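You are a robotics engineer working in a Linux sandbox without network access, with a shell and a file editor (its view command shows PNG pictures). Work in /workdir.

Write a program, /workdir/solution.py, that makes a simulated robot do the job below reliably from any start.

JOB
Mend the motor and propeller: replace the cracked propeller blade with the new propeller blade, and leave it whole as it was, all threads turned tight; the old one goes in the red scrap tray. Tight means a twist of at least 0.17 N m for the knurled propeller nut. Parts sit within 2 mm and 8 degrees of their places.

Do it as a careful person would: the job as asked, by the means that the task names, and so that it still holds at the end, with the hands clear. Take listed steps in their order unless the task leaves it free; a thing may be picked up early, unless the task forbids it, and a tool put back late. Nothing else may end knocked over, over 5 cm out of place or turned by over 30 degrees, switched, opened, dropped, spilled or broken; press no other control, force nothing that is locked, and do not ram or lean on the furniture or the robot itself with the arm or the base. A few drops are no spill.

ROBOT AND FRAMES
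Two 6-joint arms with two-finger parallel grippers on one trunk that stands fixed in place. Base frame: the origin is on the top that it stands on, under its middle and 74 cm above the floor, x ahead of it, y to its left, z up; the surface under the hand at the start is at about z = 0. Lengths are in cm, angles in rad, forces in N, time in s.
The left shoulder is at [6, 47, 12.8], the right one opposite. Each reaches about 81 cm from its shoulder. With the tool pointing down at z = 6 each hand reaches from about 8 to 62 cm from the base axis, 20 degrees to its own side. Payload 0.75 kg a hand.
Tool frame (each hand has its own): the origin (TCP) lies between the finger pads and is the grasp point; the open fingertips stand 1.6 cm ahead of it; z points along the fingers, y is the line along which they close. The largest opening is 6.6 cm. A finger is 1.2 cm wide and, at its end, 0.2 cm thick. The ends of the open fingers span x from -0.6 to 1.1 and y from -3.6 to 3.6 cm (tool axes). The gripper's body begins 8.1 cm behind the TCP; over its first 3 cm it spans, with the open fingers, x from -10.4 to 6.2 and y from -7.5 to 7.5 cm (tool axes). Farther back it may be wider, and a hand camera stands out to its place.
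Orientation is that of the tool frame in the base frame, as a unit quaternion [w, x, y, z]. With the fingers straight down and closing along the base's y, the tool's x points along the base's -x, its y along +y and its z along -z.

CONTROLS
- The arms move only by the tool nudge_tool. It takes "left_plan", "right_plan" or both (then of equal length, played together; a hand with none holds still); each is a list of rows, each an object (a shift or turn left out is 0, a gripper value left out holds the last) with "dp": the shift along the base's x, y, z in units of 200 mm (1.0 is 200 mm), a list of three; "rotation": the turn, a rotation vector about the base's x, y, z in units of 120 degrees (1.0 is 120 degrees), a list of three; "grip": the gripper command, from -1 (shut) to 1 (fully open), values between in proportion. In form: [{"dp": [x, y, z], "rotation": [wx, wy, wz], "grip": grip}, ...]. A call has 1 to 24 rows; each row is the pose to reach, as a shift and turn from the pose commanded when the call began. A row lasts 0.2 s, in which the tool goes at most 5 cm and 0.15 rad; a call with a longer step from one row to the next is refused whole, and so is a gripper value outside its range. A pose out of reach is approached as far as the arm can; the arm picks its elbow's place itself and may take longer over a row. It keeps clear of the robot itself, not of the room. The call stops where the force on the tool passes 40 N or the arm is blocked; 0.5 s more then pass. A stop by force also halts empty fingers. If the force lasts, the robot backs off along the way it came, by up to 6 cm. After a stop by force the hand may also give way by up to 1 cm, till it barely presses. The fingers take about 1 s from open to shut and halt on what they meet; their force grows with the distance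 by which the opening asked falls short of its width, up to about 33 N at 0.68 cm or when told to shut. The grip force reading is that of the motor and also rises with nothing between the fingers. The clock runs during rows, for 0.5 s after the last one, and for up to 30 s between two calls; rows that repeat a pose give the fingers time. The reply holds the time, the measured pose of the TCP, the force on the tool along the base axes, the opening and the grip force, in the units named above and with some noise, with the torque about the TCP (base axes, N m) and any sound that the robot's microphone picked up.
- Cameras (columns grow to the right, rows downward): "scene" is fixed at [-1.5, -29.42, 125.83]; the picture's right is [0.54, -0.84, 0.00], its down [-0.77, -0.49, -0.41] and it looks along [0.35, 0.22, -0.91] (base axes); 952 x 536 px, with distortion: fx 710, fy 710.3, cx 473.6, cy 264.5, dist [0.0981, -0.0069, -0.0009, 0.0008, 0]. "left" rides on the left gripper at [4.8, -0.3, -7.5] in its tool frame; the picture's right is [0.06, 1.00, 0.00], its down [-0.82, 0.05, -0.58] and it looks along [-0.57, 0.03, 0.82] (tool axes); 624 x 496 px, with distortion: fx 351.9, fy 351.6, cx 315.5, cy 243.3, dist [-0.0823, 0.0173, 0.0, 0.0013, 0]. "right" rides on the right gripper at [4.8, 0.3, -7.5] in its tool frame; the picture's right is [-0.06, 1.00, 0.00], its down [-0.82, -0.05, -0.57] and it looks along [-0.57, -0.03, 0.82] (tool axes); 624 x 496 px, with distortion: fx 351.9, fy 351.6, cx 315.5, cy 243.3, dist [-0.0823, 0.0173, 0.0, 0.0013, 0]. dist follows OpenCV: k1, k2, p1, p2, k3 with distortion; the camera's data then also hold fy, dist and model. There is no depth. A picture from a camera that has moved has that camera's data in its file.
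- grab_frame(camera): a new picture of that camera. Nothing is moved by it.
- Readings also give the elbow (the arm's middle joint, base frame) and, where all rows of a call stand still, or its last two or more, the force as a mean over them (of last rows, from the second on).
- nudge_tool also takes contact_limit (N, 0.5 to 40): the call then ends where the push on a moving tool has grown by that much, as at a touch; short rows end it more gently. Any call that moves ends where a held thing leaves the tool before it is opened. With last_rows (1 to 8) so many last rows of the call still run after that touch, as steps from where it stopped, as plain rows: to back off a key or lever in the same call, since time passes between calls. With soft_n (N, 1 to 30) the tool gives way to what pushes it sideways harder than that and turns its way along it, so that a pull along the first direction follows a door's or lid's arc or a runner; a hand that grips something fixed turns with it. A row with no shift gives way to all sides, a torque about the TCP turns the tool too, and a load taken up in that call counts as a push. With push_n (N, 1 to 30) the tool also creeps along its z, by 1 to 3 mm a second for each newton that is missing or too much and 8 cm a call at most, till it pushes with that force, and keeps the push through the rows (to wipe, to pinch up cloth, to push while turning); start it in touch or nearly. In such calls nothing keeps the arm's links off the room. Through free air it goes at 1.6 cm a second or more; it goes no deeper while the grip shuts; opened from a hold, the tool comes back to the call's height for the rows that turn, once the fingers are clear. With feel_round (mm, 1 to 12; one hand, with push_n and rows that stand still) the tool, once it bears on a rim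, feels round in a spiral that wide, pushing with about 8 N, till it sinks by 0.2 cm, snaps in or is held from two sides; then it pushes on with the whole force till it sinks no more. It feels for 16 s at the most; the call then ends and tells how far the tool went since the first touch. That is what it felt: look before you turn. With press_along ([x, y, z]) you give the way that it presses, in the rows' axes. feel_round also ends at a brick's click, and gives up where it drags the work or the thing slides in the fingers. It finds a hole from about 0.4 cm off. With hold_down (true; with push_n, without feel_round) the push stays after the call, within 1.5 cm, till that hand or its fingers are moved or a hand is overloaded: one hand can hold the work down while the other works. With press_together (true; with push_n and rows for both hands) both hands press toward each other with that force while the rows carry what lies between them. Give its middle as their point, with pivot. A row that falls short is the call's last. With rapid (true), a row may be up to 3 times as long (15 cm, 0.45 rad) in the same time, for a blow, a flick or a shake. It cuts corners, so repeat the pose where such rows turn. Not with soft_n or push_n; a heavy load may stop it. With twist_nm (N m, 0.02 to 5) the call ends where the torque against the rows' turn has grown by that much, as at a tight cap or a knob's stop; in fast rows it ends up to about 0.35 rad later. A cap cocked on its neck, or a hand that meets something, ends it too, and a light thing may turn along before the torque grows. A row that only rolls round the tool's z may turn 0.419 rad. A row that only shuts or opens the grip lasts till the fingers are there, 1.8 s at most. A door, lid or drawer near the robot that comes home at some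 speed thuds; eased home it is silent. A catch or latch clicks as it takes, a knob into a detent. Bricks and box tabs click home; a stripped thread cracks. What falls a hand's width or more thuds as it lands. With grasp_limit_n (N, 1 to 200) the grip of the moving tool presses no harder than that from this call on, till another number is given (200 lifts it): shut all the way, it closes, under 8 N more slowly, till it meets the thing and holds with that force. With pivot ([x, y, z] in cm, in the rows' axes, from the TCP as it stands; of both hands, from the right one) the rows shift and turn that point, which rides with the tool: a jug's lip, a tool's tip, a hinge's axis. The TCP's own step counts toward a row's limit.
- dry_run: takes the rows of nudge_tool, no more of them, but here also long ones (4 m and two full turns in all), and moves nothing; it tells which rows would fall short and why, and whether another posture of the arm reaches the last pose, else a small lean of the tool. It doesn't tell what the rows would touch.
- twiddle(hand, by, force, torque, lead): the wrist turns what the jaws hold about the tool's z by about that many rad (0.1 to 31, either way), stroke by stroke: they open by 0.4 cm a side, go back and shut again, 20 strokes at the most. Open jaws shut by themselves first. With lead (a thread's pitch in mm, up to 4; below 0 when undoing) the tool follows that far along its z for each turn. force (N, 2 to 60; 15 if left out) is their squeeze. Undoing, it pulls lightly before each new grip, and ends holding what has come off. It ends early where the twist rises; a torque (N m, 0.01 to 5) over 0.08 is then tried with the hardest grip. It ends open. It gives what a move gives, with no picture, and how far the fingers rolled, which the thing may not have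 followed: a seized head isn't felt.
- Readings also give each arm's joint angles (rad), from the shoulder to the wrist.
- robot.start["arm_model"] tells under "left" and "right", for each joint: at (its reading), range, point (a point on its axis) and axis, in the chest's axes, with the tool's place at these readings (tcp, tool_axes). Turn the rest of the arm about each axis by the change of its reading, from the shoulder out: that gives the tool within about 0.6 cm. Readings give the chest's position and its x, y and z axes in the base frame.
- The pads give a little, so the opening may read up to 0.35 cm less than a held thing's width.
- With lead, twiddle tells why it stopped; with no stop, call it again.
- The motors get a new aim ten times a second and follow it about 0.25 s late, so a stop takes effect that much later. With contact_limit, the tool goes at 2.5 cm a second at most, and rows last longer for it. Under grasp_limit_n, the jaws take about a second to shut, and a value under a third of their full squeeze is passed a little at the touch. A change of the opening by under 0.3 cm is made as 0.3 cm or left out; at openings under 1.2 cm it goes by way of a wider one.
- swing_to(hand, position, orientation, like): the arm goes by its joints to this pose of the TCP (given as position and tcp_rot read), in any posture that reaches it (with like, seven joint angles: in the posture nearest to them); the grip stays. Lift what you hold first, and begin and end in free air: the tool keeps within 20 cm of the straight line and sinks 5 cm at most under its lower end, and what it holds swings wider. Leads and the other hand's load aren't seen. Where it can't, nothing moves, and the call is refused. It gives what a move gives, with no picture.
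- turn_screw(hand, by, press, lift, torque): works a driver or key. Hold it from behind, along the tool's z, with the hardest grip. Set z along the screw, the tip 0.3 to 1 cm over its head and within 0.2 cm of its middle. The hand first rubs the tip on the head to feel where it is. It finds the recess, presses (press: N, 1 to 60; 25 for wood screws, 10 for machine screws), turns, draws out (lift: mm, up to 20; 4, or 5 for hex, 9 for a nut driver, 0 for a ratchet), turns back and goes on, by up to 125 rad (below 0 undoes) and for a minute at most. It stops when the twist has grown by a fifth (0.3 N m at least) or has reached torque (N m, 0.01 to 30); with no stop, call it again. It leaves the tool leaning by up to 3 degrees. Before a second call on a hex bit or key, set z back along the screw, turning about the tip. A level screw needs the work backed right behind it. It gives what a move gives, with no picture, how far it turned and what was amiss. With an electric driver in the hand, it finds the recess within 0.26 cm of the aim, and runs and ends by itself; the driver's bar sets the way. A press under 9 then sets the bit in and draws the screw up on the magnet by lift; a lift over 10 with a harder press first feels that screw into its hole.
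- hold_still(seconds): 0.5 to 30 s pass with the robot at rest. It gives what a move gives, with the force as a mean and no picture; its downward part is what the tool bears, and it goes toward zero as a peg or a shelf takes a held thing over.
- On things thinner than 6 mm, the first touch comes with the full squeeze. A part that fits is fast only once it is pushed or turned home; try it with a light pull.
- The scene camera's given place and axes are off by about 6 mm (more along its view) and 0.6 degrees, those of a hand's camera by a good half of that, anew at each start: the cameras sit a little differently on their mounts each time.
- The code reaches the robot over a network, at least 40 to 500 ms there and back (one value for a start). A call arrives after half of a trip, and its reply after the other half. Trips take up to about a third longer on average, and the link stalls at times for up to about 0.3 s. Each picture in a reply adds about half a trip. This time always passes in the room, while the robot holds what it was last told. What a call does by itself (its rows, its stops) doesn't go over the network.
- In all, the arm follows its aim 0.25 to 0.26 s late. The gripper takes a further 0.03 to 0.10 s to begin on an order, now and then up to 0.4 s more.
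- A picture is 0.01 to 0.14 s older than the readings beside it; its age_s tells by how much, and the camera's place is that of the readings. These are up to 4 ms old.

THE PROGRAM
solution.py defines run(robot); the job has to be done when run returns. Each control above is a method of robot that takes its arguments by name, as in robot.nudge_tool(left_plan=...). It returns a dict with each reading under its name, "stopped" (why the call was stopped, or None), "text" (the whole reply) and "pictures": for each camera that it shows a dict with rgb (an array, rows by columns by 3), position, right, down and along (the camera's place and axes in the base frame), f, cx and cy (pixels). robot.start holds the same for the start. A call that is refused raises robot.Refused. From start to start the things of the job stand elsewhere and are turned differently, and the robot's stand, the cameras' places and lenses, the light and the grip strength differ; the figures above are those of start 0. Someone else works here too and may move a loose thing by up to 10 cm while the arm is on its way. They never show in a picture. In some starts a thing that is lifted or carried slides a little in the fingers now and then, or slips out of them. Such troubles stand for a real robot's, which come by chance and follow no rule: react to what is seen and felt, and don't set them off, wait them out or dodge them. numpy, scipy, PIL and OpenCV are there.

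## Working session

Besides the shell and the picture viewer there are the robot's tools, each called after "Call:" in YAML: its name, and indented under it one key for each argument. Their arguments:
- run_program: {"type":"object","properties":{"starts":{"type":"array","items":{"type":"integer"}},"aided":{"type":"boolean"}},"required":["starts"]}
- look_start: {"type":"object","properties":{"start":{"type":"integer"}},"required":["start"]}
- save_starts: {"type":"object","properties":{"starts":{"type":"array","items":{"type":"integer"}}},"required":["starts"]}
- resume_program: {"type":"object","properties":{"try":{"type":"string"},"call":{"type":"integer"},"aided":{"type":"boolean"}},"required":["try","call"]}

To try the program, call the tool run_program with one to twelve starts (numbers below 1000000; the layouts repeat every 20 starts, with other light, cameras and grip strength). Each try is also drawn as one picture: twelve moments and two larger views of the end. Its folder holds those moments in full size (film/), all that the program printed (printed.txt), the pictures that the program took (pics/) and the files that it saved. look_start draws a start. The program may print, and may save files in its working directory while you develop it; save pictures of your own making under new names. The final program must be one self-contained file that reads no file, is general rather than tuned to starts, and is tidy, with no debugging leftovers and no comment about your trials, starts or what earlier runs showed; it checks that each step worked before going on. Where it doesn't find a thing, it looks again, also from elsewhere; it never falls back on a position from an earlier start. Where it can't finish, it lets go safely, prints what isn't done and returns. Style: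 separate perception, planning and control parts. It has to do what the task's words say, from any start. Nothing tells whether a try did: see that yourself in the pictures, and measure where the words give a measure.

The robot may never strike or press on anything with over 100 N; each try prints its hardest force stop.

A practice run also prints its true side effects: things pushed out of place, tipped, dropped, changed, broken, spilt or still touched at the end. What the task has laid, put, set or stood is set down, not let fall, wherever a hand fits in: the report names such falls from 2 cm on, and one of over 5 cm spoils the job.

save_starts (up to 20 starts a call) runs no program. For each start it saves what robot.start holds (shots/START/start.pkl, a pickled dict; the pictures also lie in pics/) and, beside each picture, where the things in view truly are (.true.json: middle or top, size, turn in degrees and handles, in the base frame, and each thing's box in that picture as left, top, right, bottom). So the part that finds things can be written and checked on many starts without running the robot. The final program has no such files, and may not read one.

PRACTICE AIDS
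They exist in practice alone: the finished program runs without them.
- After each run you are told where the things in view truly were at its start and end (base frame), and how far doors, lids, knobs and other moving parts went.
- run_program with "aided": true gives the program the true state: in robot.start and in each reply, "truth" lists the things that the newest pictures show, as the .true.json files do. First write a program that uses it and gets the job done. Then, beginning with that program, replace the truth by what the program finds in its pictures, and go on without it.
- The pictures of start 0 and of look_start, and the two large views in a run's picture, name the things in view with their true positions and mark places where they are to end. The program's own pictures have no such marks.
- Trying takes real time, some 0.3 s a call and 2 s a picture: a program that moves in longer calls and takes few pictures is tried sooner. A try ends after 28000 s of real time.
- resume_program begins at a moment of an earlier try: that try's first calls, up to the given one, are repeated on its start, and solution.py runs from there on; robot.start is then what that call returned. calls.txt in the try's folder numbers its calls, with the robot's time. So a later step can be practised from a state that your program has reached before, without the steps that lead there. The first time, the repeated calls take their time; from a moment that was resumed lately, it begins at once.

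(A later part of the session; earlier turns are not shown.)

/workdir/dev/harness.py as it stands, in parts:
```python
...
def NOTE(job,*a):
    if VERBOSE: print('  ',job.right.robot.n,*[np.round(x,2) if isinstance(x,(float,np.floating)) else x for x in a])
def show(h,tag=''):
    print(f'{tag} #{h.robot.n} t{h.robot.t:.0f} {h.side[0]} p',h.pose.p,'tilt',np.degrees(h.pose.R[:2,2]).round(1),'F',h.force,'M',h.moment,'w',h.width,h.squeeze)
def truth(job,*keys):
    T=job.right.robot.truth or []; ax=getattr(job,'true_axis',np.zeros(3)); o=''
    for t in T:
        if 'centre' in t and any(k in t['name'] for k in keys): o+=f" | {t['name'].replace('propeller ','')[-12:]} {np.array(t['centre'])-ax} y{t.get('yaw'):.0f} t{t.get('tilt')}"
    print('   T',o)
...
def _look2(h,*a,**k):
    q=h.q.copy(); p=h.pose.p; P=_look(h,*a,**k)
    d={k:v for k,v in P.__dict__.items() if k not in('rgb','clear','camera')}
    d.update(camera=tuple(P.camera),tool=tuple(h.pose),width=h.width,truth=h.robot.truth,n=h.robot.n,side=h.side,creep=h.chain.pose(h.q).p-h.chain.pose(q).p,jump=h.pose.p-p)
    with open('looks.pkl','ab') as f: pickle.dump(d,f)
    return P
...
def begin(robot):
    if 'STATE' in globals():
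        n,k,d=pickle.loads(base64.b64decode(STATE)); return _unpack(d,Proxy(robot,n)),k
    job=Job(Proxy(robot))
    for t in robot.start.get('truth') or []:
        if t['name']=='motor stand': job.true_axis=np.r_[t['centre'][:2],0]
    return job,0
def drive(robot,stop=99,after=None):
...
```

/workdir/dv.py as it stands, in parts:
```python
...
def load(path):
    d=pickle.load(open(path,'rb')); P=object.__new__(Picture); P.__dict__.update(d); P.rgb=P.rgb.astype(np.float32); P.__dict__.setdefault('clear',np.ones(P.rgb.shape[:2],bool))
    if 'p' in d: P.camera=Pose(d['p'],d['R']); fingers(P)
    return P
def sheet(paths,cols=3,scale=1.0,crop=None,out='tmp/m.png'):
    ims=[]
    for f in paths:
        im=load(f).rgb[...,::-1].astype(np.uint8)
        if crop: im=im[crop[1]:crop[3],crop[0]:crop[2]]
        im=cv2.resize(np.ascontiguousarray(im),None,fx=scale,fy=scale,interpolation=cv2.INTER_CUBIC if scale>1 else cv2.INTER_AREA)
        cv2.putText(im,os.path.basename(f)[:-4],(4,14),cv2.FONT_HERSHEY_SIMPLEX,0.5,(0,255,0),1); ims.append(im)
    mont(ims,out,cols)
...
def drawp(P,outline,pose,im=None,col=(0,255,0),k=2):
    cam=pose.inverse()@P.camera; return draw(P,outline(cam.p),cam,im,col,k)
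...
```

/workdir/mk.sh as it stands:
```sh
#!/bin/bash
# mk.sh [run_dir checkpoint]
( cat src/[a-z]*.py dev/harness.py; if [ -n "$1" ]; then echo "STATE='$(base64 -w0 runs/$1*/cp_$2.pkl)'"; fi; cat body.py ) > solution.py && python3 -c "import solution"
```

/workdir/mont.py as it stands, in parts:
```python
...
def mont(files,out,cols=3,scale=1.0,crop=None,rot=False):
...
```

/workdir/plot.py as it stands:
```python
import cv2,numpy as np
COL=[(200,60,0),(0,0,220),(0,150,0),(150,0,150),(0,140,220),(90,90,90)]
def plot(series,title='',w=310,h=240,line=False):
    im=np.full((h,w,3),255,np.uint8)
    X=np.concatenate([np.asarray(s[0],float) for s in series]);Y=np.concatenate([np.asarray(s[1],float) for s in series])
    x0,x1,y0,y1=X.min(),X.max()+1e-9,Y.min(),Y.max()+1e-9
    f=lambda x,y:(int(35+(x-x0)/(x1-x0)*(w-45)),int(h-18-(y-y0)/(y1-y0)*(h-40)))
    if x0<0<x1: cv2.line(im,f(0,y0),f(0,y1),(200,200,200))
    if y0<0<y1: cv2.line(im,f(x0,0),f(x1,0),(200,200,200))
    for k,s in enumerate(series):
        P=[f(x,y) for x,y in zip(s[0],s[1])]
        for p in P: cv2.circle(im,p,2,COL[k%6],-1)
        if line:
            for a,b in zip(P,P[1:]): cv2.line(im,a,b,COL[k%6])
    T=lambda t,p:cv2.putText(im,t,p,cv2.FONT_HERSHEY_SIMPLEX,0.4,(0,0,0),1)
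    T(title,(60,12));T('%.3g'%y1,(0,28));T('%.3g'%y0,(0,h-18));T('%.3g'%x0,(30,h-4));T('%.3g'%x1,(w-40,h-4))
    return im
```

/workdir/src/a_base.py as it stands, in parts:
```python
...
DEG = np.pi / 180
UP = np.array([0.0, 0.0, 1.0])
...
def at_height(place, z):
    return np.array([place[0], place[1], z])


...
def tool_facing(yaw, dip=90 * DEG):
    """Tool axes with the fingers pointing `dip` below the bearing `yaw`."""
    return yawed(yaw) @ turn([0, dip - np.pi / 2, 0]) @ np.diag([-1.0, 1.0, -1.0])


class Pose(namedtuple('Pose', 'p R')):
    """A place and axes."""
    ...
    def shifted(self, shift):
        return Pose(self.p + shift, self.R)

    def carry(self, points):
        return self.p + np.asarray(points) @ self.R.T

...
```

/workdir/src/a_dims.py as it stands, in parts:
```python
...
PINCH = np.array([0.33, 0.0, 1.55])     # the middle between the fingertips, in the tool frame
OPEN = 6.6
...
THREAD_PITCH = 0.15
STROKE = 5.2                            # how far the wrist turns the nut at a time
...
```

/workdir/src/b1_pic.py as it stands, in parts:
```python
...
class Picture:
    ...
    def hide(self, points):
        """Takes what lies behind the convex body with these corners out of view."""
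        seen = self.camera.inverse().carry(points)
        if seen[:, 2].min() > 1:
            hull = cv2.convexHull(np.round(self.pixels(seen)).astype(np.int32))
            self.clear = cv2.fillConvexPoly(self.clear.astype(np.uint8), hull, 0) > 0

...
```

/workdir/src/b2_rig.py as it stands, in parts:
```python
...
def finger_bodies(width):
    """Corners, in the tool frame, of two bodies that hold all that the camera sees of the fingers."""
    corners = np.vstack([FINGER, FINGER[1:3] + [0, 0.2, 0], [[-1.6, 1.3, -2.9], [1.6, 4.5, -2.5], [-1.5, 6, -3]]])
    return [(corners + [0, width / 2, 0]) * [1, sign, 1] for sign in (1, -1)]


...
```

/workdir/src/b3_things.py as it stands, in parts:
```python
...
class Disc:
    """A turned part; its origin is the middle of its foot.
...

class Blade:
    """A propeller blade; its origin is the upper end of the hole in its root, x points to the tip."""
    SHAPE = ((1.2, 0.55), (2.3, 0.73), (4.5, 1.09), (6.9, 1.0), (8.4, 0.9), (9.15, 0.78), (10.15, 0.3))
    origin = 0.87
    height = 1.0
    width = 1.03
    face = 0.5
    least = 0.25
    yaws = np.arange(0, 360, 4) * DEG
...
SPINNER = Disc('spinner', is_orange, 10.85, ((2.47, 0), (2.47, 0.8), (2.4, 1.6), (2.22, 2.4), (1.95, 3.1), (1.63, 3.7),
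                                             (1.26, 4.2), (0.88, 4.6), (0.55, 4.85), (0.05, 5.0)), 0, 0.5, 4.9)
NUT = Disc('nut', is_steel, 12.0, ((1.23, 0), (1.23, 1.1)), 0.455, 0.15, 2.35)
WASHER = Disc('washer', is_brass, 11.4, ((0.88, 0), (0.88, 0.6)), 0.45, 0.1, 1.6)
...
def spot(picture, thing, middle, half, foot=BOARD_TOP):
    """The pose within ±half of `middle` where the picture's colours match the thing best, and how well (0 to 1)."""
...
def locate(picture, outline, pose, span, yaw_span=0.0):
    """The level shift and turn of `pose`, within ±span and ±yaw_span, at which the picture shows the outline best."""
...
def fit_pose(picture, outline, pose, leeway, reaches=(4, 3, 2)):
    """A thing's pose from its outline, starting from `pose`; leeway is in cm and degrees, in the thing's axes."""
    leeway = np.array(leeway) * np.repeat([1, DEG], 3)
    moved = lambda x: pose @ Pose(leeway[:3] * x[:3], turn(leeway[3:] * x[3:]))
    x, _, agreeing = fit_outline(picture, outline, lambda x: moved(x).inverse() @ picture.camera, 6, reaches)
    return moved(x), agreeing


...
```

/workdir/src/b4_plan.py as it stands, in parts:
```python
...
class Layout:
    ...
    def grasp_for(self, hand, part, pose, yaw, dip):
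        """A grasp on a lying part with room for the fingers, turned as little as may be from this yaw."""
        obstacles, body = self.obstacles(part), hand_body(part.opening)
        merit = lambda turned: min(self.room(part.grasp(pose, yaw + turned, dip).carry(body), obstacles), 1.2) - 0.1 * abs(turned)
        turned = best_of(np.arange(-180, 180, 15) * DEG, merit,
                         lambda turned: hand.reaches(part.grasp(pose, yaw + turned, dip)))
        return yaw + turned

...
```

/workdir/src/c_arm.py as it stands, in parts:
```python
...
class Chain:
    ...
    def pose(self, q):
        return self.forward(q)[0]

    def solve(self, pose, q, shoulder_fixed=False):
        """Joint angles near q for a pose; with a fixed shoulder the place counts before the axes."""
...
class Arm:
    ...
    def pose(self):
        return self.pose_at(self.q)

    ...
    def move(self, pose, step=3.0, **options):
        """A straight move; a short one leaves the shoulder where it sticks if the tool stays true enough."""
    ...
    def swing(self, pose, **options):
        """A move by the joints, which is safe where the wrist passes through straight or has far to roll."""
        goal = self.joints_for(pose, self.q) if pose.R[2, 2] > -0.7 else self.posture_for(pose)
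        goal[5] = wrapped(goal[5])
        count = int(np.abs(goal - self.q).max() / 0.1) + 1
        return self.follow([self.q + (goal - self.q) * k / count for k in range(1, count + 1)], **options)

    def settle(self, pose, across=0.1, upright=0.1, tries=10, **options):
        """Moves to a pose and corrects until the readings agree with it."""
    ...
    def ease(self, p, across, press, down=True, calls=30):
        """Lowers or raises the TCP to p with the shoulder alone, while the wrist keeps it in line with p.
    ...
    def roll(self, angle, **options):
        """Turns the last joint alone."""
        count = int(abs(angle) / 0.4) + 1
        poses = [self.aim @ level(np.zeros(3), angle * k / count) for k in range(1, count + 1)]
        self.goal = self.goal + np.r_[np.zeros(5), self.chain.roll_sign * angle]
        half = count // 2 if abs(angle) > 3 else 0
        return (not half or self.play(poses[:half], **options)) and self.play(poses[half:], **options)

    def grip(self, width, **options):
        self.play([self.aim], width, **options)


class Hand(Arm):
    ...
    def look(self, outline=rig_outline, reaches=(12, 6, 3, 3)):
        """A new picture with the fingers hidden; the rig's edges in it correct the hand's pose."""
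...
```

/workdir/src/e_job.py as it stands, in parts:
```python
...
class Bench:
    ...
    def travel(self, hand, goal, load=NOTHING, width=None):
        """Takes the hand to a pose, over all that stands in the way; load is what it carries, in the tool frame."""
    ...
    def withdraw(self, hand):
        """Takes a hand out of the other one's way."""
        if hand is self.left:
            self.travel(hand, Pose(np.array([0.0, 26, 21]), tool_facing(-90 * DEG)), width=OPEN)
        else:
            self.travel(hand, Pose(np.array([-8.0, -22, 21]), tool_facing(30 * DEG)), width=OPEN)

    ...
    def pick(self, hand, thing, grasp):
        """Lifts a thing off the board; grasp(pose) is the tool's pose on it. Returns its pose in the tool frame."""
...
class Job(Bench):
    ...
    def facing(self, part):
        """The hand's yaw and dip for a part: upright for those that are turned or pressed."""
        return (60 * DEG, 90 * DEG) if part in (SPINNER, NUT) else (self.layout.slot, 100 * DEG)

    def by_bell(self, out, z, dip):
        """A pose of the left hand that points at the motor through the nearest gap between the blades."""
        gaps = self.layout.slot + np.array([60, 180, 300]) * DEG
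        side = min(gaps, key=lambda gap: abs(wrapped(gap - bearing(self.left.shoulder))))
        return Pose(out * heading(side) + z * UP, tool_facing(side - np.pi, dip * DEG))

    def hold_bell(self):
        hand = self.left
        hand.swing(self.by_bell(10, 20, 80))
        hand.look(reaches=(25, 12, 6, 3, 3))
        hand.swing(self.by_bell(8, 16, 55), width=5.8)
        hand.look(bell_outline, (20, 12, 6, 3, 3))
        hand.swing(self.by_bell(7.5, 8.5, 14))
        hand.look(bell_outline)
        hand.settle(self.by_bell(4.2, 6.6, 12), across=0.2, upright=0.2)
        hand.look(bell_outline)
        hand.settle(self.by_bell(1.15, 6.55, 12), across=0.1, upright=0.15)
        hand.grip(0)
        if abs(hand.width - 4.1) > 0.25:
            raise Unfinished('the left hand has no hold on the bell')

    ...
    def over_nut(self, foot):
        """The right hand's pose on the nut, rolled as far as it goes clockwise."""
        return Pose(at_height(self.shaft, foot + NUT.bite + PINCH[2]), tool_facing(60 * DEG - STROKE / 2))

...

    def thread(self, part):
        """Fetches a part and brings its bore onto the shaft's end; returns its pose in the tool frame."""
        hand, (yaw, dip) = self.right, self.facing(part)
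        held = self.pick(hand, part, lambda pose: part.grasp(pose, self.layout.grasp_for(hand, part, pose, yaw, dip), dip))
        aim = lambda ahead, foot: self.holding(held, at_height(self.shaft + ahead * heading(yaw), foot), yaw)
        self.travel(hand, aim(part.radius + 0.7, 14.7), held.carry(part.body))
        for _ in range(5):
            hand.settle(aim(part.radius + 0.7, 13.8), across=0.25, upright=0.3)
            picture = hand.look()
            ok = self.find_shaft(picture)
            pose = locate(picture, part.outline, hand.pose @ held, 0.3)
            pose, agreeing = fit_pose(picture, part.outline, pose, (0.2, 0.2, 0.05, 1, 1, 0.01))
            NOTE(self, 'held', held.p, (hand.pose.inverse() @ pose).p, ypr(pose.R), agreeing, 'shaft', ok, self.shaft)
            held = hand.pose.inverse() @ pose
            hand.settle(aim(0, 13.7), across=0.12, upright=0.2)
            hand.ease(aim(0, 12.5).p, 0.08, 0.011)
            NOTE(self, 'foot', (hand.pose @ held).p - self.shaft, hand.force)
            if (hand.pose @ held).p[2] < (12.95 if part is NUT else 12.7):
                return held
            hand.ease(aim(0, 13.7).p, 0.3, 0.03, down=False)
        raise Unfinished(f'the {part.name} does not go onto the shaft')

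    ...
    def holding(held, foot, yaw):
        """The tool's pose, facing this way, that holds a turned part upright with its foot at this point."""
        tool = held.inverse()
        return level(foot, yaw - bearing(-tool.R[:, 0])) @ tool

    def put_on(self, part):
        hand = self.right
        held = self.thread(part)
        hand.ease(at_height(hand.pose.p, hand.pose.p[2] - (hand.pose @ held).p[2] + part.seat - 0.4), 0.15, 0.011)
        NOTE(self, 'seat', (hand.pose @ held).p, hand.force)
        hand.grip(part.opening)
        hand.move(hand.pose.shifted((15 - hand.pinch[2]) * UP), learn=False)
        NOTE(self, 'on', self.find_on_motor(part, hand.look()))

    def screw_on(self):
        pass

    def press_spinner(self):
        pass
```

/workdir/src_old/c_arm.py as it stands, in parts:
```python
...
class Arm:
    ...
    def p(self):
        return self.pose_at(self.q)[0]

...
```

View /workdir/runs/036_start0/film.png

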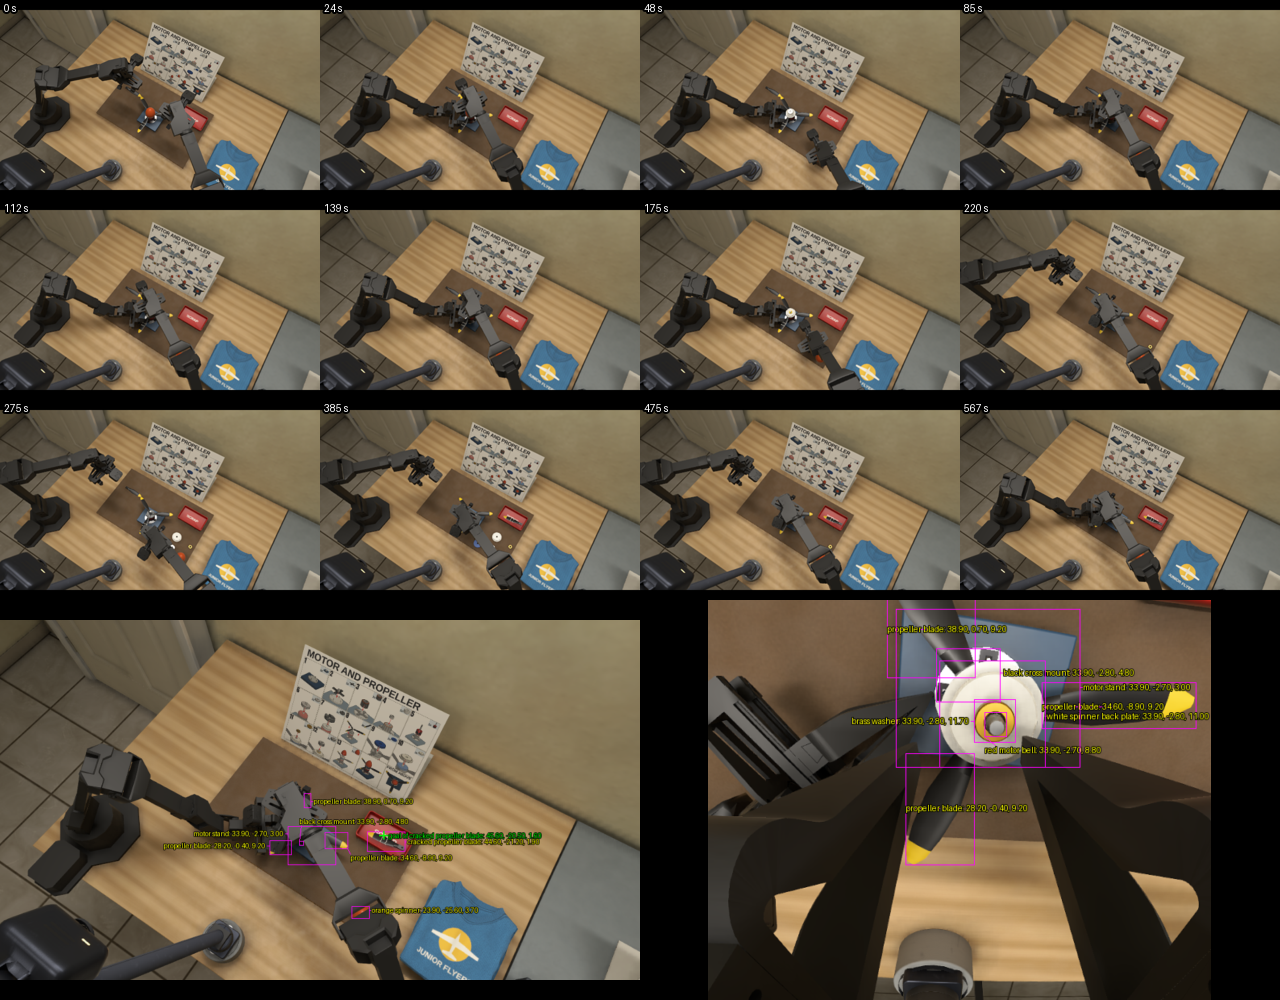

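```bash
cd /workdir && python3 - <<'E'
s=open('src/e_job.py').read()
s=s.replace('''        hand = self.left
        hand.swing(self.by_bell(10, 20, 80))
''','''        hand = self.left
        self.withdraw(self.right)
        hand.swing(self.by_bell(10, 20, 80))
''')
s=s.replace('''    def thread(self, part):
        """Fetches a part and brings its bore onto the shaft's end; returns its pose in the tool frame."""
        hand, (yaw, dip) = self.right, self.facing(part)
        held = self.pick(hand, part, lambda pose: part.grasp(pose, self.layout.grasp_for(hand, part, pose, yaw, dip), dip))
''','''    def fetch(self, part):
        hand, (yaw, dip) = self.right, self.facing(part)
        return self.pick(hand, part, lambda pose: part.grasp(pose, self.layout.grasp_for(hand, part, pose, yaw, dip), dip))

    def thread(self, part, yaw):
        """Fetches a part and brings its bore onto the shaft's end; returns its pose in the tool frame."""
        hand, held = self.right, self.fetch(part)
''')
s=s.replace("held = self.thread(part)\n","held = self.thread(part, self.layout.slot)\n")
s=s.replace("(12.95 if part is NUT else 12.7)","(13.0 if part is NUT else 12.7)")
a=s.index('    def screw_on')
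s=s[:a]+'''    def screw_on(self):
        hand = self.right
        held = self.thread(NUT, 60 * DEG + STROKE / 2)
        foot = (hand.pose @ held).p[2]
        for stroke in range(11):
            hand.pitch = 0.4 if stroke < 5 else 0.15
            free = hand.roll(STROKE, twist_nm=0.1)
            P = hand.look(); show(hand, f'stroke {stroke} {foot:.2f}'); truth(self, 'nut', 'bell')
            if not free:
                break
            foot -= THREAD_PITCH * STROKE / (2 * np.pi)
            hand.pitch = 0.4
            hand.grip(3.8)
            hand.roll(-STROKE)
            hand.settle(self.over_nut(foot)._replace(R=tool_facing(60 * DEG + STROKE / 2)), across=0.08, upright=0.12)
            hand.grip(0)
        for k in range(25):
            hand.roll(0.04)
            print('   ', k, (hand.chain.solve(hand.aim, hand.q)[5] - hand.q[5]).round(3), hand.q[5].round(3), hand.moment, hand.force)
            if hand.moment[2] > 0.33:
                break
        hand.look(); truth(self, 'nut', 'bell', 'blade', 'hub')
        hand.grip(3.8)
        hand.move(hand.pose.shifted(3 * UP), learn=False)

    def press_spinner(self):
        hand, held = self.right, self.fetch(SPINNER)
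        aim = lambda foot: self.holding(held, at_height(self.shaft, foot), 60 * DEG)
        self.travel(hand, aim(15), held.carry(SPINNER.body))
        hand.look()
        hand.settle(aim(12.2), across=0.12, upright=0.2)
        for press in (0.011, 0.02, 0.03, 0.04, 0.05):
            hand.ease(aim(10.4).p, 0.1 if press < 0.015 else 0.4, press)
            NOTE(self, 'foot', press, (hand.pose @ held).p, hand.force); hand.look(); truth(self, 'spinner')
        self.layout.motor_top = SPINNER.seat + SPINNER.height
        hand.ease(hand.pose.p + 0.05 * UP, 0.5, -0.005, down=False)
        hand.grip(OPEN)
        hand.move(hand.pose.shifted(6.5 * UP), learn=False)
        self.left.look(bell_outline)


'''
open('src/e_job.py','w').write(s)
s=open('src/c_arm.py').read()
s=s.replace("count = int(abs(angle) / 0.4) + 1","count = int(abs(angle) / getattr(self, 'pitch', 0.4)) + 1")
open('src/c_arm.py','w').write(s)
s=open('src/b3_things.py').read()
s=s.replace('''class Blade:''','''class Nut(Disc):
    def grasp(self, pose, yaw, dip=90 * DEG):
        """The nut goes on the tool's axis, so that a roll of the wrist turns it in place."""
        return Pose(pose.p + (self.bite + PINCH[2]) * UP, tool_facing(yaw, dip))


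class Blade:''').replace("NUT = Disc(","NUT = Nut(")
open('src/b3_things.py','w').write(s)
s=open('dev/harness.py').read()
s=s.replace("if 'STATE' in globals():","if 'STATE' in globals() and robot.start['t']>0:")
open('dev/harness.py','w').write(s)
E
cat > body.py <<'E'
def run(robot):
    drive(robot,99,lambda job,k: k in (9,11,17) and truth(job,'blade','hub'))
E
./mk.sh 036 15
```

```text
(no output)
```

Call:
resume_program:
  try: "036_start0"
  call: 445
  aided: true

```text
start 0: the program ran to its end; ended at 793 s after 226 calls; force stops 0; side effects: motor bell is still touched; picture: runs/037_start0/film.png
truly, at the start (base frame, cm): black cross mount middle [33.0, -1.5, 4.8], turned -90.0 degrees; red motor bell middle [33.0, -1.5, 8.8], turned -90.0 degrees; silver drive collar middle [33.0, -1.5, 8.2], turned -90.0 degrees; grey propeller hub middle [33.0, -1.5, 9.2], turned 180.0 degrees; propeller blade middle [41.5, 16.4, 1.5], turned -90.0 degrees; propeller blade middle [36.1, -6.8, 9.3], turned -60.0 degrees; propeller blade middle [36.1, 3.8, 9.3], turned 60.0 degrees; blue hub plate middle [33.0, -1.5, 10.1], turned -90.0 degrees; white spinner back plate middle [33.0, -1.5, 10.9], turned -90.0 degrees; orange spinner middle [33.0, -1.5, 13.3], turned -90.0 degrees; cracked propeller blade middle [26.9, -1.5, 9.3], turned -180.0 degrees; red scrap tray top [45.5, -20.5, 1.6], turned 90.0 degrees; motor stand middle [33.0, -1.5, 3.0], turned -90.0 degrees; red scrap tray middle [45.5, -20.5, 2.3], turned -90.0 degrees; motor building board middle [37.0, -1.5, 0.6], turned -90.0 degrees; blue club t-shirt middle [30.0, -48.2, 5.3], its own corners (two of the hem, then the upper outer ends) [[42.1, -46.1, 5.5], [41.7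, -52.6, 5.0], [33.0, -55.3, 5.1], [33.5, -41.0, 5.3]], the middle of its top edge [42.6, -48.2, 4.9], 27% lying open
truly, at the end (base frame, cm): black cross mount middle [33.1, -1.6, 4.8], turned -90.0 degrees; copper wound stator middle [33.1, -1.6, 5.6], turned -96.0 degrees; red motor bell middle [33.0, -1.5, 8.8], turned -89.0 degrees; silver drive collar middle [33.0, -1.5, 8.2], turned -89.0 degrees; grey propeller hub middle [33.0, -1.5, 9.2], turned -174.0 degrees; propeller blade middle [26.9, -2.3, 9.3], turned -172.0 degrees; propeller blade middle [36.5, -6.5, 9.5], turned -55.0 degrees; propeller blade middle [35.5, 4.0, 9.2], turned 65.0 degrees; blue hub plate middle [33.0, -1.5, 10.2], turned -56.0 degrees; white spinner back plate middle [33.0, -1.4, 11.0], turned -52.0 degrees; knurled propeller nut middle [33.0, -1.4, 12.6], turned 111.0 degrees; orange spinner middle [23.5, -25.3, 3.7], turned -88.0 degrees; cracked propeller blade middle [44.6, -21.2, 1.9], turned 96.0 degrees; red scrap tray top [45.6, -20.5, 1.6], turned 90.0 degrees; motor stand middle [33.1, -1.6, 3.0], turned -90.0 degrees; motor building board middle [37.1, -1.5, 0.6], turned -90.0 degrees
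 0.1  0.  13.1] y21 t1
stroke 4 12.23 #542 t650 r p [ 0.06 -0.21 13.93] tilt [ 0.3 -0.2] F [3.5 4.  2.6] M [-0.18 -0.06  0.05] w 2.35 33.0
   T  | d motor bell [ 0.1 -0.1  9. ] y-90 t1 | knurled nut [ 0.1 -0.1 13. ] y83 t1
stroke 5 12.11 #556 t671 r p [ 0.13 -0.27 14.03] tilt [ 0.1 -0.4] F [2.  2.6 0.7] M [-0.22  0.1   0.05] w 2.37 32.9
   T  | d motor bell [ 0.2 -0.1  9.1] y-90 t1 | knurled nut [ 0.2 -0.1 13. ] y144 t1
stroke 6 11.98 #573 t695 r p [ 0.12 -0.28 13.61] tilt [ 0.1 -0.5] F [-3.6 -7.   0.9] M [ 0.15 -0.04  0.02] w 2.38 33.2
   T  | d motor bell [ 0.2 -0.1  9.1] y-89 t1 | knurled nut [ 0.2  0.  12.9] y-153 t1
  STOP 581 stopped in row 9 (right hand): the torque grew by the amount asked; the commanded pose is now the measured one
stroke 7 11.86 #582 t708 r p [-0.14  0.09 13.51] tilt [0.1 0.1] F [-1.9 -3.4 -0.4] M [ 0.12  0.06 -0.1 ] w 2.38 32.8
   T  | d motor bell [ 0.1 -0.1  9.1] y-89 t2 | knurled nut [ 0.   0.  12.8] y137 t2
    0 0.028 -1.423 [ 0.23 -0.22  0.13] [-5.3 -8.4 -1.3]
    1 0.024 -1.38 [ 0.28 -0.15  0.14] [-7.  -9.8 -0.8]
    2 0.026 -1.341 [-0.14  0.21  0.15] [2.7 4.9 2.1]
    3 0.026 -1.302 [ 0.24 -0.15  0.14] [-4.4 -7.8  0.5]
    4 0.025 -1.261 [ 0.15 -0.15  0.17] [ 1.   0.8 -0.2]
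    5 0.032 -1.227 [ 0.11 -0.03  0.18] [ 0.   0.4 -0.2]
    6 0.03 -1.185 [ 0.25 -0.29  0.22] [-3.4 -4.1  0.5]
    7 0.034 -1.15 [-0.23  0.03  0.28] [5.6 8.3 6.6]
    8 0.029 -1.105 [0.18 0.03 0.24] [-3.6 -7.7 -0.4]
    9 0.038 -1.073 [-0.27  0.13  0.27] [3.1 4.6 1.6]
    10 0.032 -1.027 [ 0.18 -0.12  0.25] [-5.4 -9.1 -0.3]
    11 0.039 -0.994 [-0.17  0.06  0.22] [3.3 4.7 2.6]
    12 0.031 -0.947 [ 0.17 -0.22  0.21] [-2.7 -3.9 -0.8]
    13 0.034 -0.91 [0.02 0.02 0.2 ] [-0.4  1.5 -0.1]
    14 0.034 -0.869 [ 0.04 -0.1   0.19] [-1.3 -1.   0. ]
    15 0.025 -0.821 [-0.09  0.1   0.09] [3.5 5.3 2.4]
    16 0.026 -0.782 [-0.15  0.02  0.14] [6.5 8.7 7.2]
    17 0.026 -0.742 [ 0.19 -0.11  0.15] [0.1 0.1 0.1]
    18 0.037 -0.712 [-0.18 -0.01  0.33] [5.7 7.6 7.1]
    19 0.037 -0.673 [0.04 0.05 0.36] [2.5 3.  2.2]
   T  | d motor bell [ 0.  -0.1  8.8] y-89 t1 | grey hub [-0.1  0.   9.2] y-174 t1 | blade [-6.1 -0.8  9.3] y-172 t2 | blade [ 3.5 -5.   9.5] y-55 t1 | blade [2.5 5.5 9.3] y65 t2 | ue hub plate [ 0.   0.  10.2] y-56 t1 | knurled nut [-0.1  0.  12.5] y111 t1 | racked blade [ 11.6 -19.7   1.9] y96 t5
[17] put on the spinner #605 t725 p17
FAILED 671 Unfinished('the fingers cannot get hold of the spinner') drive:1458|press_spinner:1380|fetch:1316|pick:1085
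```

```bash
cd /workdir && head -22 runs/037_start0/printed.txt | cut -c1-220; cat >> dv.py <<'E'
def looks(run,start=None):
    d=glob.glob(f'runs/{run}_start{"*" if start is None else start}')[0]; out={}
    with open(d+'/looks.pkl','rb') as f:
        while True:
            try: m=pickle.load(f)
            except EOFError: break
            m['dir']=d; out[m['n']]=m
    return out
def pic(m,hide=True):
    P=object.__new__(Picture); P.__dict__.update(m); P.camera=Pose(*m['camera'])
    P.rgb=cv2.imread(glob.glob(f"{m['dir']}/pics/{m['n']:03d}_{m['side']}.png")[0])[...,::-1].astype(np.float32); P.clear=np.ones(P.rgb.shape[:2],bool)
    if hide:
        for c in finger_bodies(m['width']): P.hide(Pose(*m['tool']).carry(c))
    return P
def view(run,ns,start=None,cols=3,scale=0.7,crop=None,fn=None):
    A=looks(run,start); ims=[]
    for n in (ns if not isinstance(ns,range) else [n for n in A if n in ns]):
        P=pic(A[n]); im=P.rgb[...,::-1].astype(np.uint8) if fn is None else fn(P)
        if crop: im=im[crop[1]:crop[3],crop[0]:crop[2]]
        im=cv2.resize(np.ascontiguousarray(im),None,fx=scale,fy=scale,interpolation=cv2.INTER_CUBIC if scale>1 else cv2.INTER_AREA)
        cv2.putText(im,str(n),(4,14),cv2.FONT_HERSHEY_SIMPLEX,0.5,(0,255,0),1); ims.append(im)
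    mont(ims,'tmp/m.png',cols)
E
cat > v.py <<'E'
exec(open('/workdir/dv.py').read())
import argparse
a=argparse.ArgumentParser();a.add_argument('run');a.add_argument('n',nargs='+');a.add_argument('-c',type=int,default=3);a.add_argument('-s',type=float,default=.7);a.add_argument('--crop');a.add_argument('-t',type=int)
a=a.parse_args()
ns=range(*map(int,a.n[0].split('-'))) if '-' in a.n[0] else list(map(int,a.n))
view(a.run,ns,a.t,a.c,a.s,[int(x) for x in a.crop.split(',')] if a.crop else None)
E
ls runs/037_start0/pics | grep png | tr '\n' ' '; python3 - <<'E'
exec(open('/workdir/dv.py').read())
for r in ('036','037'):
    A=looks(r); print(list(A)); print(np.array([m['creep'] for m in A.values()]).T)
E
python3 v.py 037 600-640 -c 4 -s 0.55
```

```text
[15] hold the bell #445 t0 p0
[16] screw on the nut #462 t554 p4
   486 held [-0.02 -0.    1.74] [-0.02 -0.02  1.73] [149.3  -0.1  -0. ] [0.64 0.34] shaft True [-0.04 -0.15 13.  ]
   498 foot [-0.02  0.09 -0.27] [-3.1 -5.   5. ]
stroke 0 12.73 #501 t595 r p [ 0.07 -0.06 14.35] tilt [-0.8 -0.8] F [ 0.1 -1.   7.4] M [0.12 0.   0.01] w 2.33 33.0
   T  | d motor bell [ 0.1 -0.1  8.8] y-91 t0 | knurled nut [ 0.1  0.  13.2] y-165 t0
stroke 1 12.61 #512 t609 r p [ 0.08 -0.28 14.32] tilt [-0.2 -0. ] F [ 0.3 -0.7 -0.2] M [0.   0.09 0.04] w 2.33 33.2
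   T  | d motor bell [ 0.1 -0.1  9. ] y-91 t0 | knurled nut [ 0.1 -0.1 13.3] y-102 t0
stroke 2 12.48 #526 t626 r p [ 0.03 -0.23 14.06] tilt [ 0.4 -0.4] F [-0.6 -2.1 -0.4] M [ 0.17 -0.26  0.04] w 2.34 32.7
   T  | d motor bell [ 0.1 -0.1  9. ] y-90 t1 | knurled nut [ 0.1  0.  13.2] y-40 t1
stroke 3 12.36 #534 t638 r p [ 0.04 -0.34 13.99] tilt [ 0.1 -0.4] F [ 0.6 -0.2 -0.5] M [-0.09 -0.11  0.06] w 2.35 33.1
   T  | d motor bell [ 0.1 -0.1  9.1] y-90 t1 | knurled nut [ 0.1  0.  13.1] y21 t1
stroke 4 12.23 #542 t650 r p [ 0.06 -0.21 13.93] tilt [ 0.3 -0.2] F [3.5 4.  2.6] M [-0.18 -0.06  0.05] w 2.35 33.0
   T  | d motor bell [ 0.1 -0.1  9. ] y-90 t1 | knurled nut [ 0.1 -0.1 13. ] y83 t1
stroke 5 12.11 #556 t671 r p [ 0.13 -0.27 14.03] tilt [ 0.1 -0.4] F [2.  2.6 0.7] M [-0.22  0.1   0.05] w 2.37 32.9
   T  | d motor bell [ 0.2 -0.1  9.1] y-90 t1 | knurled nut [ 0.2 -0.1 13. ] y144 t1
stroke 6 11.98 #573 t695 r p [ 0.12 -0.28 13.61] tilt [ 0.1 -0.5] F [-3.6 -7.   0.9] M [ 0.15 -0.04  0.02] w 2.38 33.2
   T  | d motor bell [ 0.2 -0.1  9.1] y-89 t1 | knurled nut [ 0.2  0.  12.9] y-153 t1
  STOP 581 stopped in row 9 (right hand): the torque grew by the amount asked; the commanded pose is now the measured one
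stroke 7 11.86 #582 t708 r p [-0.14  0.09 13.51] tilt [0.1 0.1] F [-1.9 -3.4 -0.4] M [ 0.12  0.06 -0.1 ] w 2.38 32.8
   T  | d motor bell [ 0.1 -0.1  9.1] y-89 t2 | knurled nut [ 0.   0.  12.8] y137 t2
    0 0.028 -1.423 [ 0.23 -0.22  0.13] [-5.3 -8.4 -1.3]
491_right.png 496_left.png 498_left.png 501_left.png 506_left.png 512_right.png 514_right.png 516_right.png 534_right.png 550_right.png 561_right.png 576_right.png 584_right.png 592_right.png 607_right.png 625_right.png 634_right.png 655_right.png 659_right.png 661_right.png 673_right.png 677_right.png 690_right.png 692_right.png 699_right.png 701_right.png 708_right.png 711_right.png 718_right.png 720_right.png [3, 6, 7, 10, 12, 14, 16, 20, 25, 32, 45, 128, 149, 156, 169, 184, 197, 207, 219, 221, 230, 234, 238, 240, 244, 258, 261, 263, 271, 287, 289, 298, 300, 333, 338, 348, 375, 379, 381, 389, 410, 414, 416, 424, 445, 447, 449, 452, 463]
[[ 0.    0.   -0.    0.    0.03  0.01  0.02  0.05 -0.01 -0.02  0.02  0.02  0.04  0.02  0.02  0.01  0.04 -0.01  0.01 -0.01 -0.01  0.01  0.02  0.02  0.03  0.03  0.    0.02  0.03  0.01 -0.01  0.    0.03  0.02  0.01  0.
   0.02  0.02  0.01 -0.01  0.01  0.02 -0.    0.02  0.03  0.    0.02  0.    0.02]
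 [-0.    0.    0.    0.02 -0.02 -0.01  0.06 -0.04  0.   -0.    0.05  0.01  0.01  0.02  0.01  0.    0.    0.01  0.02  0.   -0.01  0.02  0.02 -0.   -0.   -0.02 -0.02 -0.01 -0.   -0.    0.03 -0.01  0.02 -0.02  0.02 -0.02
   0.02 -0.01 -0.   -0.03  0.01 -0.01 -0.02 -0.02 -0.   -0.01 -0.04 -0.01 -0.04]
 [ 0.   -0.   -0.   -0.03  0.06  0.06  0.04  0.09  0.01 -0.02  0.02 -0.05 -0.02 -0.05 -0.09 -0.04  0.02 -0.07  0.04  0.01  0.01  0.03 -0.    0.   -0.05  0.01  0.03  0.04 -0.03 -0.02  0.01 -0.03  0.   -0.02 -0.01 -0.
  -0.   -0.06 -0.01 -0.    0.04 -0.04  0.01  0.01  0.    0.05  0.01  0.04  0.06]]
[449, 451, 454, 459, 465, 467, 469, 486, 501, 512, 526, 534, 542, 556, 573, 582, 603, 607, 609, 620, 624, 637, 639, 646, 648, 654, 657, 664, 666]
[[-0.03  0.03  0.01  0.01 -0.01  0.    0.   -0.    0.01  0.01 -0.01 -0.02  0.03  0.02  0.01  0.02  0.03 -0.    0.01 -0.03  0.03  0.02  0.02  0.03 -0.01  0.02  0.    0.01  0.  ]
 [-0.05 -0.    0.    0.05 -0.    0.03  0.03 -0.01 -0.01 -0.03  0.01 -0.02 -0.01  0.02 -0.    0.   -0.02 -0.03 -0.01  0.01 -0.02 -0.01 -0.    0.    0.   -0.01 -0.   -0.    0.05]
 [ 0.04  0.01  0.04  0.03 -0.   -0.   -0.04 -0.    0.02 -0.    0.02  0.01  0.    0.03  0.    0.01 -0.03 -0.07 -0.02  0.06 -0.03  0.03  0.01  0.03 -0.01  0.04 -0.    0.03 -0.02]]Traceback (most recent call last):
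  File "/workdir/v.py", line 6, in <module>
    view(a.run,ns,a.t,a.c,a.s,[int(x) for x in a.crop.split(',')] if a.crop else None)
    ~~~~^^^^^^^^^^^^^^^^^^^^^^^^^^^^^^^^^^^^^^^^^^^^^^^^^^^^^^^^^^^^^^^^^^^^^^^^^^^^^^
  File "<string>", line 70, in view
  File "<string>", line 63, in pic
IndexError: list index out of range
```

View /workdir/tmp/m.png

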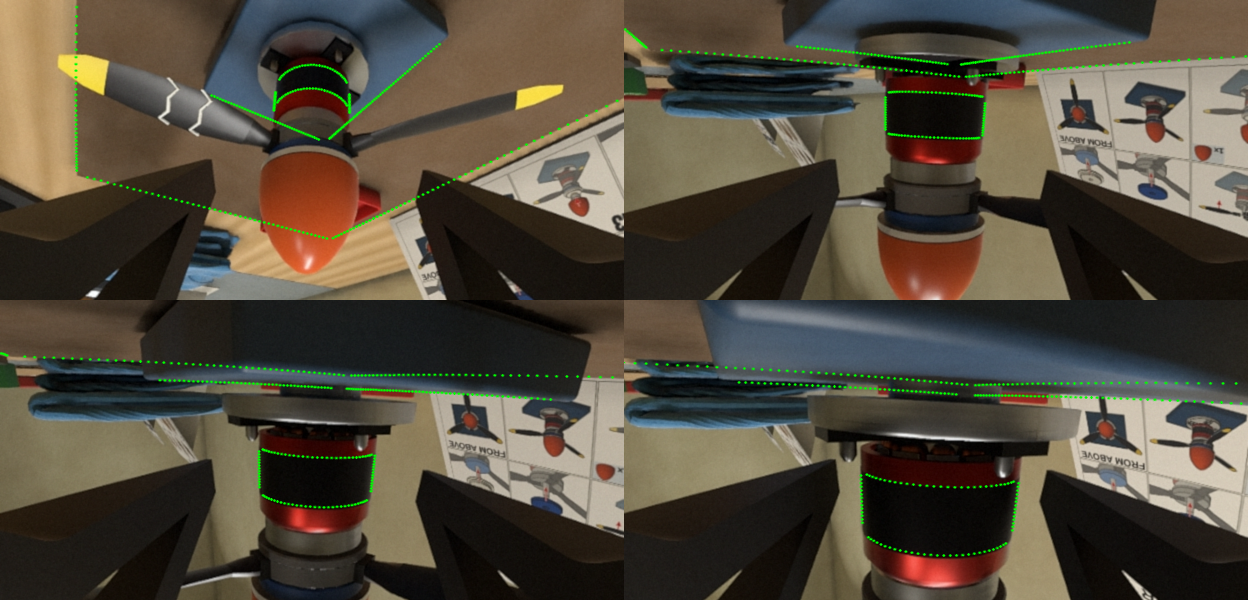

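```bash
cd /workdir && python3 - <<'E'
s=open('dv.py').read()
s=s.replace("""    return out
def pic(""","""    files=sorted([f for f in glob.glob(d+'/pics/*.png') if not os.path.basename(f).startswith('000')],key=lambda f:int(os.path.basename(f).split('_')[0]))
    for i,m in enumerate(out.values()): m['file']=files[m['k']-1] if 'k' in m else files[i+len(files)-len(out)]
    return out
def pic(""").replace("""cv2.imread(glob.glob(f"{m['dir']}/pics/{m['n']:03d}_{m['side']}.png")[0])""","cv2.imread(m['file'])")
open('dv.py','w').write(s)
s=open('dev/harness.py').read()
s=s.replace("n=h.robot.n,side","n=h.robot.n,k=h.robot.pics,side")
open('dev/harness.py','w').write(s)
E
ls runs/036_start0/pics | head -8; python3 v.py 037 486 603 607 609 620 624 637 639 -c 4 -s 0.55 ; python3 - <<'E'
exec(open('/workdir/dv.py').read())
A=looks('037')
for n in (607,609,620,624,637,639,646,648): 
    m=A[n]; print(n,m['tool'][0],m['jump'],m['agreeing'],[np.array(t['centre'])-[33,-1.5,0] for t in m['truth'] if t['name']=='orange spinner'])
E
```

```text
000_left.json
000_left.png
000_right.json
000_right.png
000_scene.json
000_scene.png
002_left.json
002_left.png
607 [ -8.84 -23.53  10.67] [0.01 0.17 0.06] [0.4  0.45] [array([ -9.1, -24.1,   3.7])]
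609 [ -8.99 -23.93   8.3 ] [ 0.01 -0.04  0.  ] [0.34 0.43] [array([ -9.1, -24.1,   3.7])]
620 [ -9.04 -23.79  10.35] [0.01 0.06 0.03] [0.42 0.42] [array([ -9.1, -24. ,   3.7])]
624 [ -8.91 -23.6    8.8 ] [ 0.03 -0.02  0.02] [0.26 0.39] [array([ -9.1, -24. ,   3.7])]
637 [ -9.07 -24.02  10.36] [ 0.   -0.01  0.04] [0.44 0.43] [array([ -9.3, -24. ,   3.7])]
639 [ -9.08 -23.75   8.48] [ 0.02 -0.03  0.04] [0.28 0.4 ] [array([ -9.3, -24. ,   3.7])]
646 [ -9.38 -24.03  10.39] [ 0.07  0.04 -0.02] [0.39 0.39] [array([ -9.2, -24. ,   3.7])]
648 [ -9.03 -23.58   8.64] [-0.03 -0.04  0.06] [0.25 0.39] [array([ -9.2, -24. ,   3.7])]
```

View /workdir/tmp/m.png

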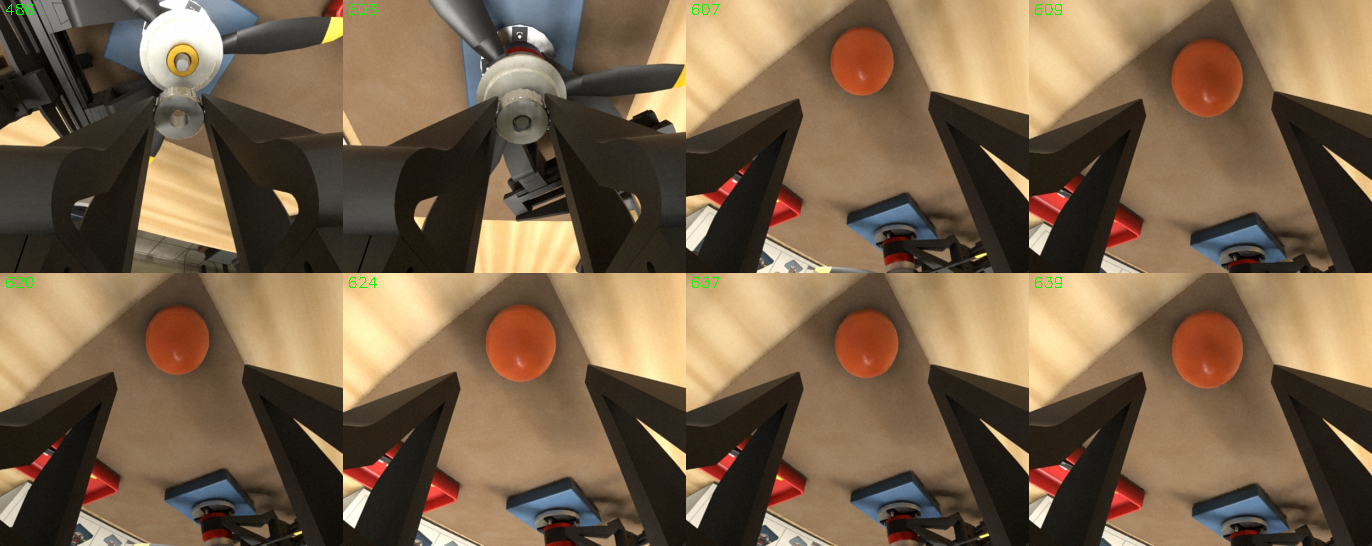

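```bash
cd /workdir && python3 - <<'E'
exec(open('/workdir/dv.py').read())
A=looks('037'); ims=[]
for n in (607,609,620,624,637,639,646,648): 
    P=pic(A[n]); sc,pose=spot(P,SPINNER,np.array([-9.1,-24,0]),3); l=locate(P,SPINNER.outline,pose,0.4); f,a=fit_pose(P,SPINNER.outline,l,SPINNER.leeway); print(n,round(sc,2),pose.p,l.p,f.p,a,A[n]['width'])
    ims.append(drawp(P,SPINNER.outline,f,k=1)[:300,150:480])
mont(ims,'tmp/m.png',4)
E
sed -n 607,625p runs/037_start0/calls.txt | tr '\n' ';'
```

```text
607 0.95 [ -9.13 -24.27   1.2 ] [ -9.19 -24.07   1.2 ] [ -9.16 -24.08   1.27] [0.73] 6.6
609 0.94 [ -9.13 -24.27   1.2 ] [ -9.18 -24.1    1.2 ] [ -9.14 -24.1    1.29] [0.76] 6.6
620 0.95 [ -9.13 -24.03   1.2 ] [ -9.19 -23.96   1.2 ] [ -9.17 -23.98   1.26] [0.65] 6.55
624 0.97 [ -9.13 -24.03   1.2 ] [ -9.18 -23.97   1.2 ] [ -9.16 -23.99   1.29] [0.75] 6.55
637 0.95 [ -9.37 -24.03   1.2 ] [ -9.31 -23.89   1.2 ] [ -9.3  -23.88   1.25] [0.6] 6.55
639 0.97 [ -9.37 -24.03   1.2 ] [ -9.26 -23.91   1.2 ] [ -9.3  -23.92   1.27] [0.6] 6.55
646 0.95 [ -9.13 -24.03   1.2 ] [ -9.19 -23.96   1.2 ] [ -9.17 -23.94   1.26] [0.66] 6.57
648 0.97 [ -9.13 -24.03   1.2 ] [ -9.18 -24.03   1.2 ] [ -9.2  -23.97   1.27] [0.61] 6.57
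607 729.0 s grab_frame;608 730.4 s nudge_tool;609 730.4 s grab_frame;610 732.2 s nudge_tool;611 733.2 s nudge_tool;612 734.1 s nudge_tool;613 735.1 s nudge_tool;614 736.0 s nudge_tool;615 737.0 s nudge_tool;616 737.9 s nudge_tool;617 739.6 s nudge_tool;618 740.5 s nudge_tool;619 741.7 s nudge_tool;620 741.8 s grab_frame;621 743.1 s nudge_tool;622 744.0 s nudge_tool;623 745.0 s nudge_tool;624 745.1 s grab_frame;625 746.8 s nudge_tool;
```

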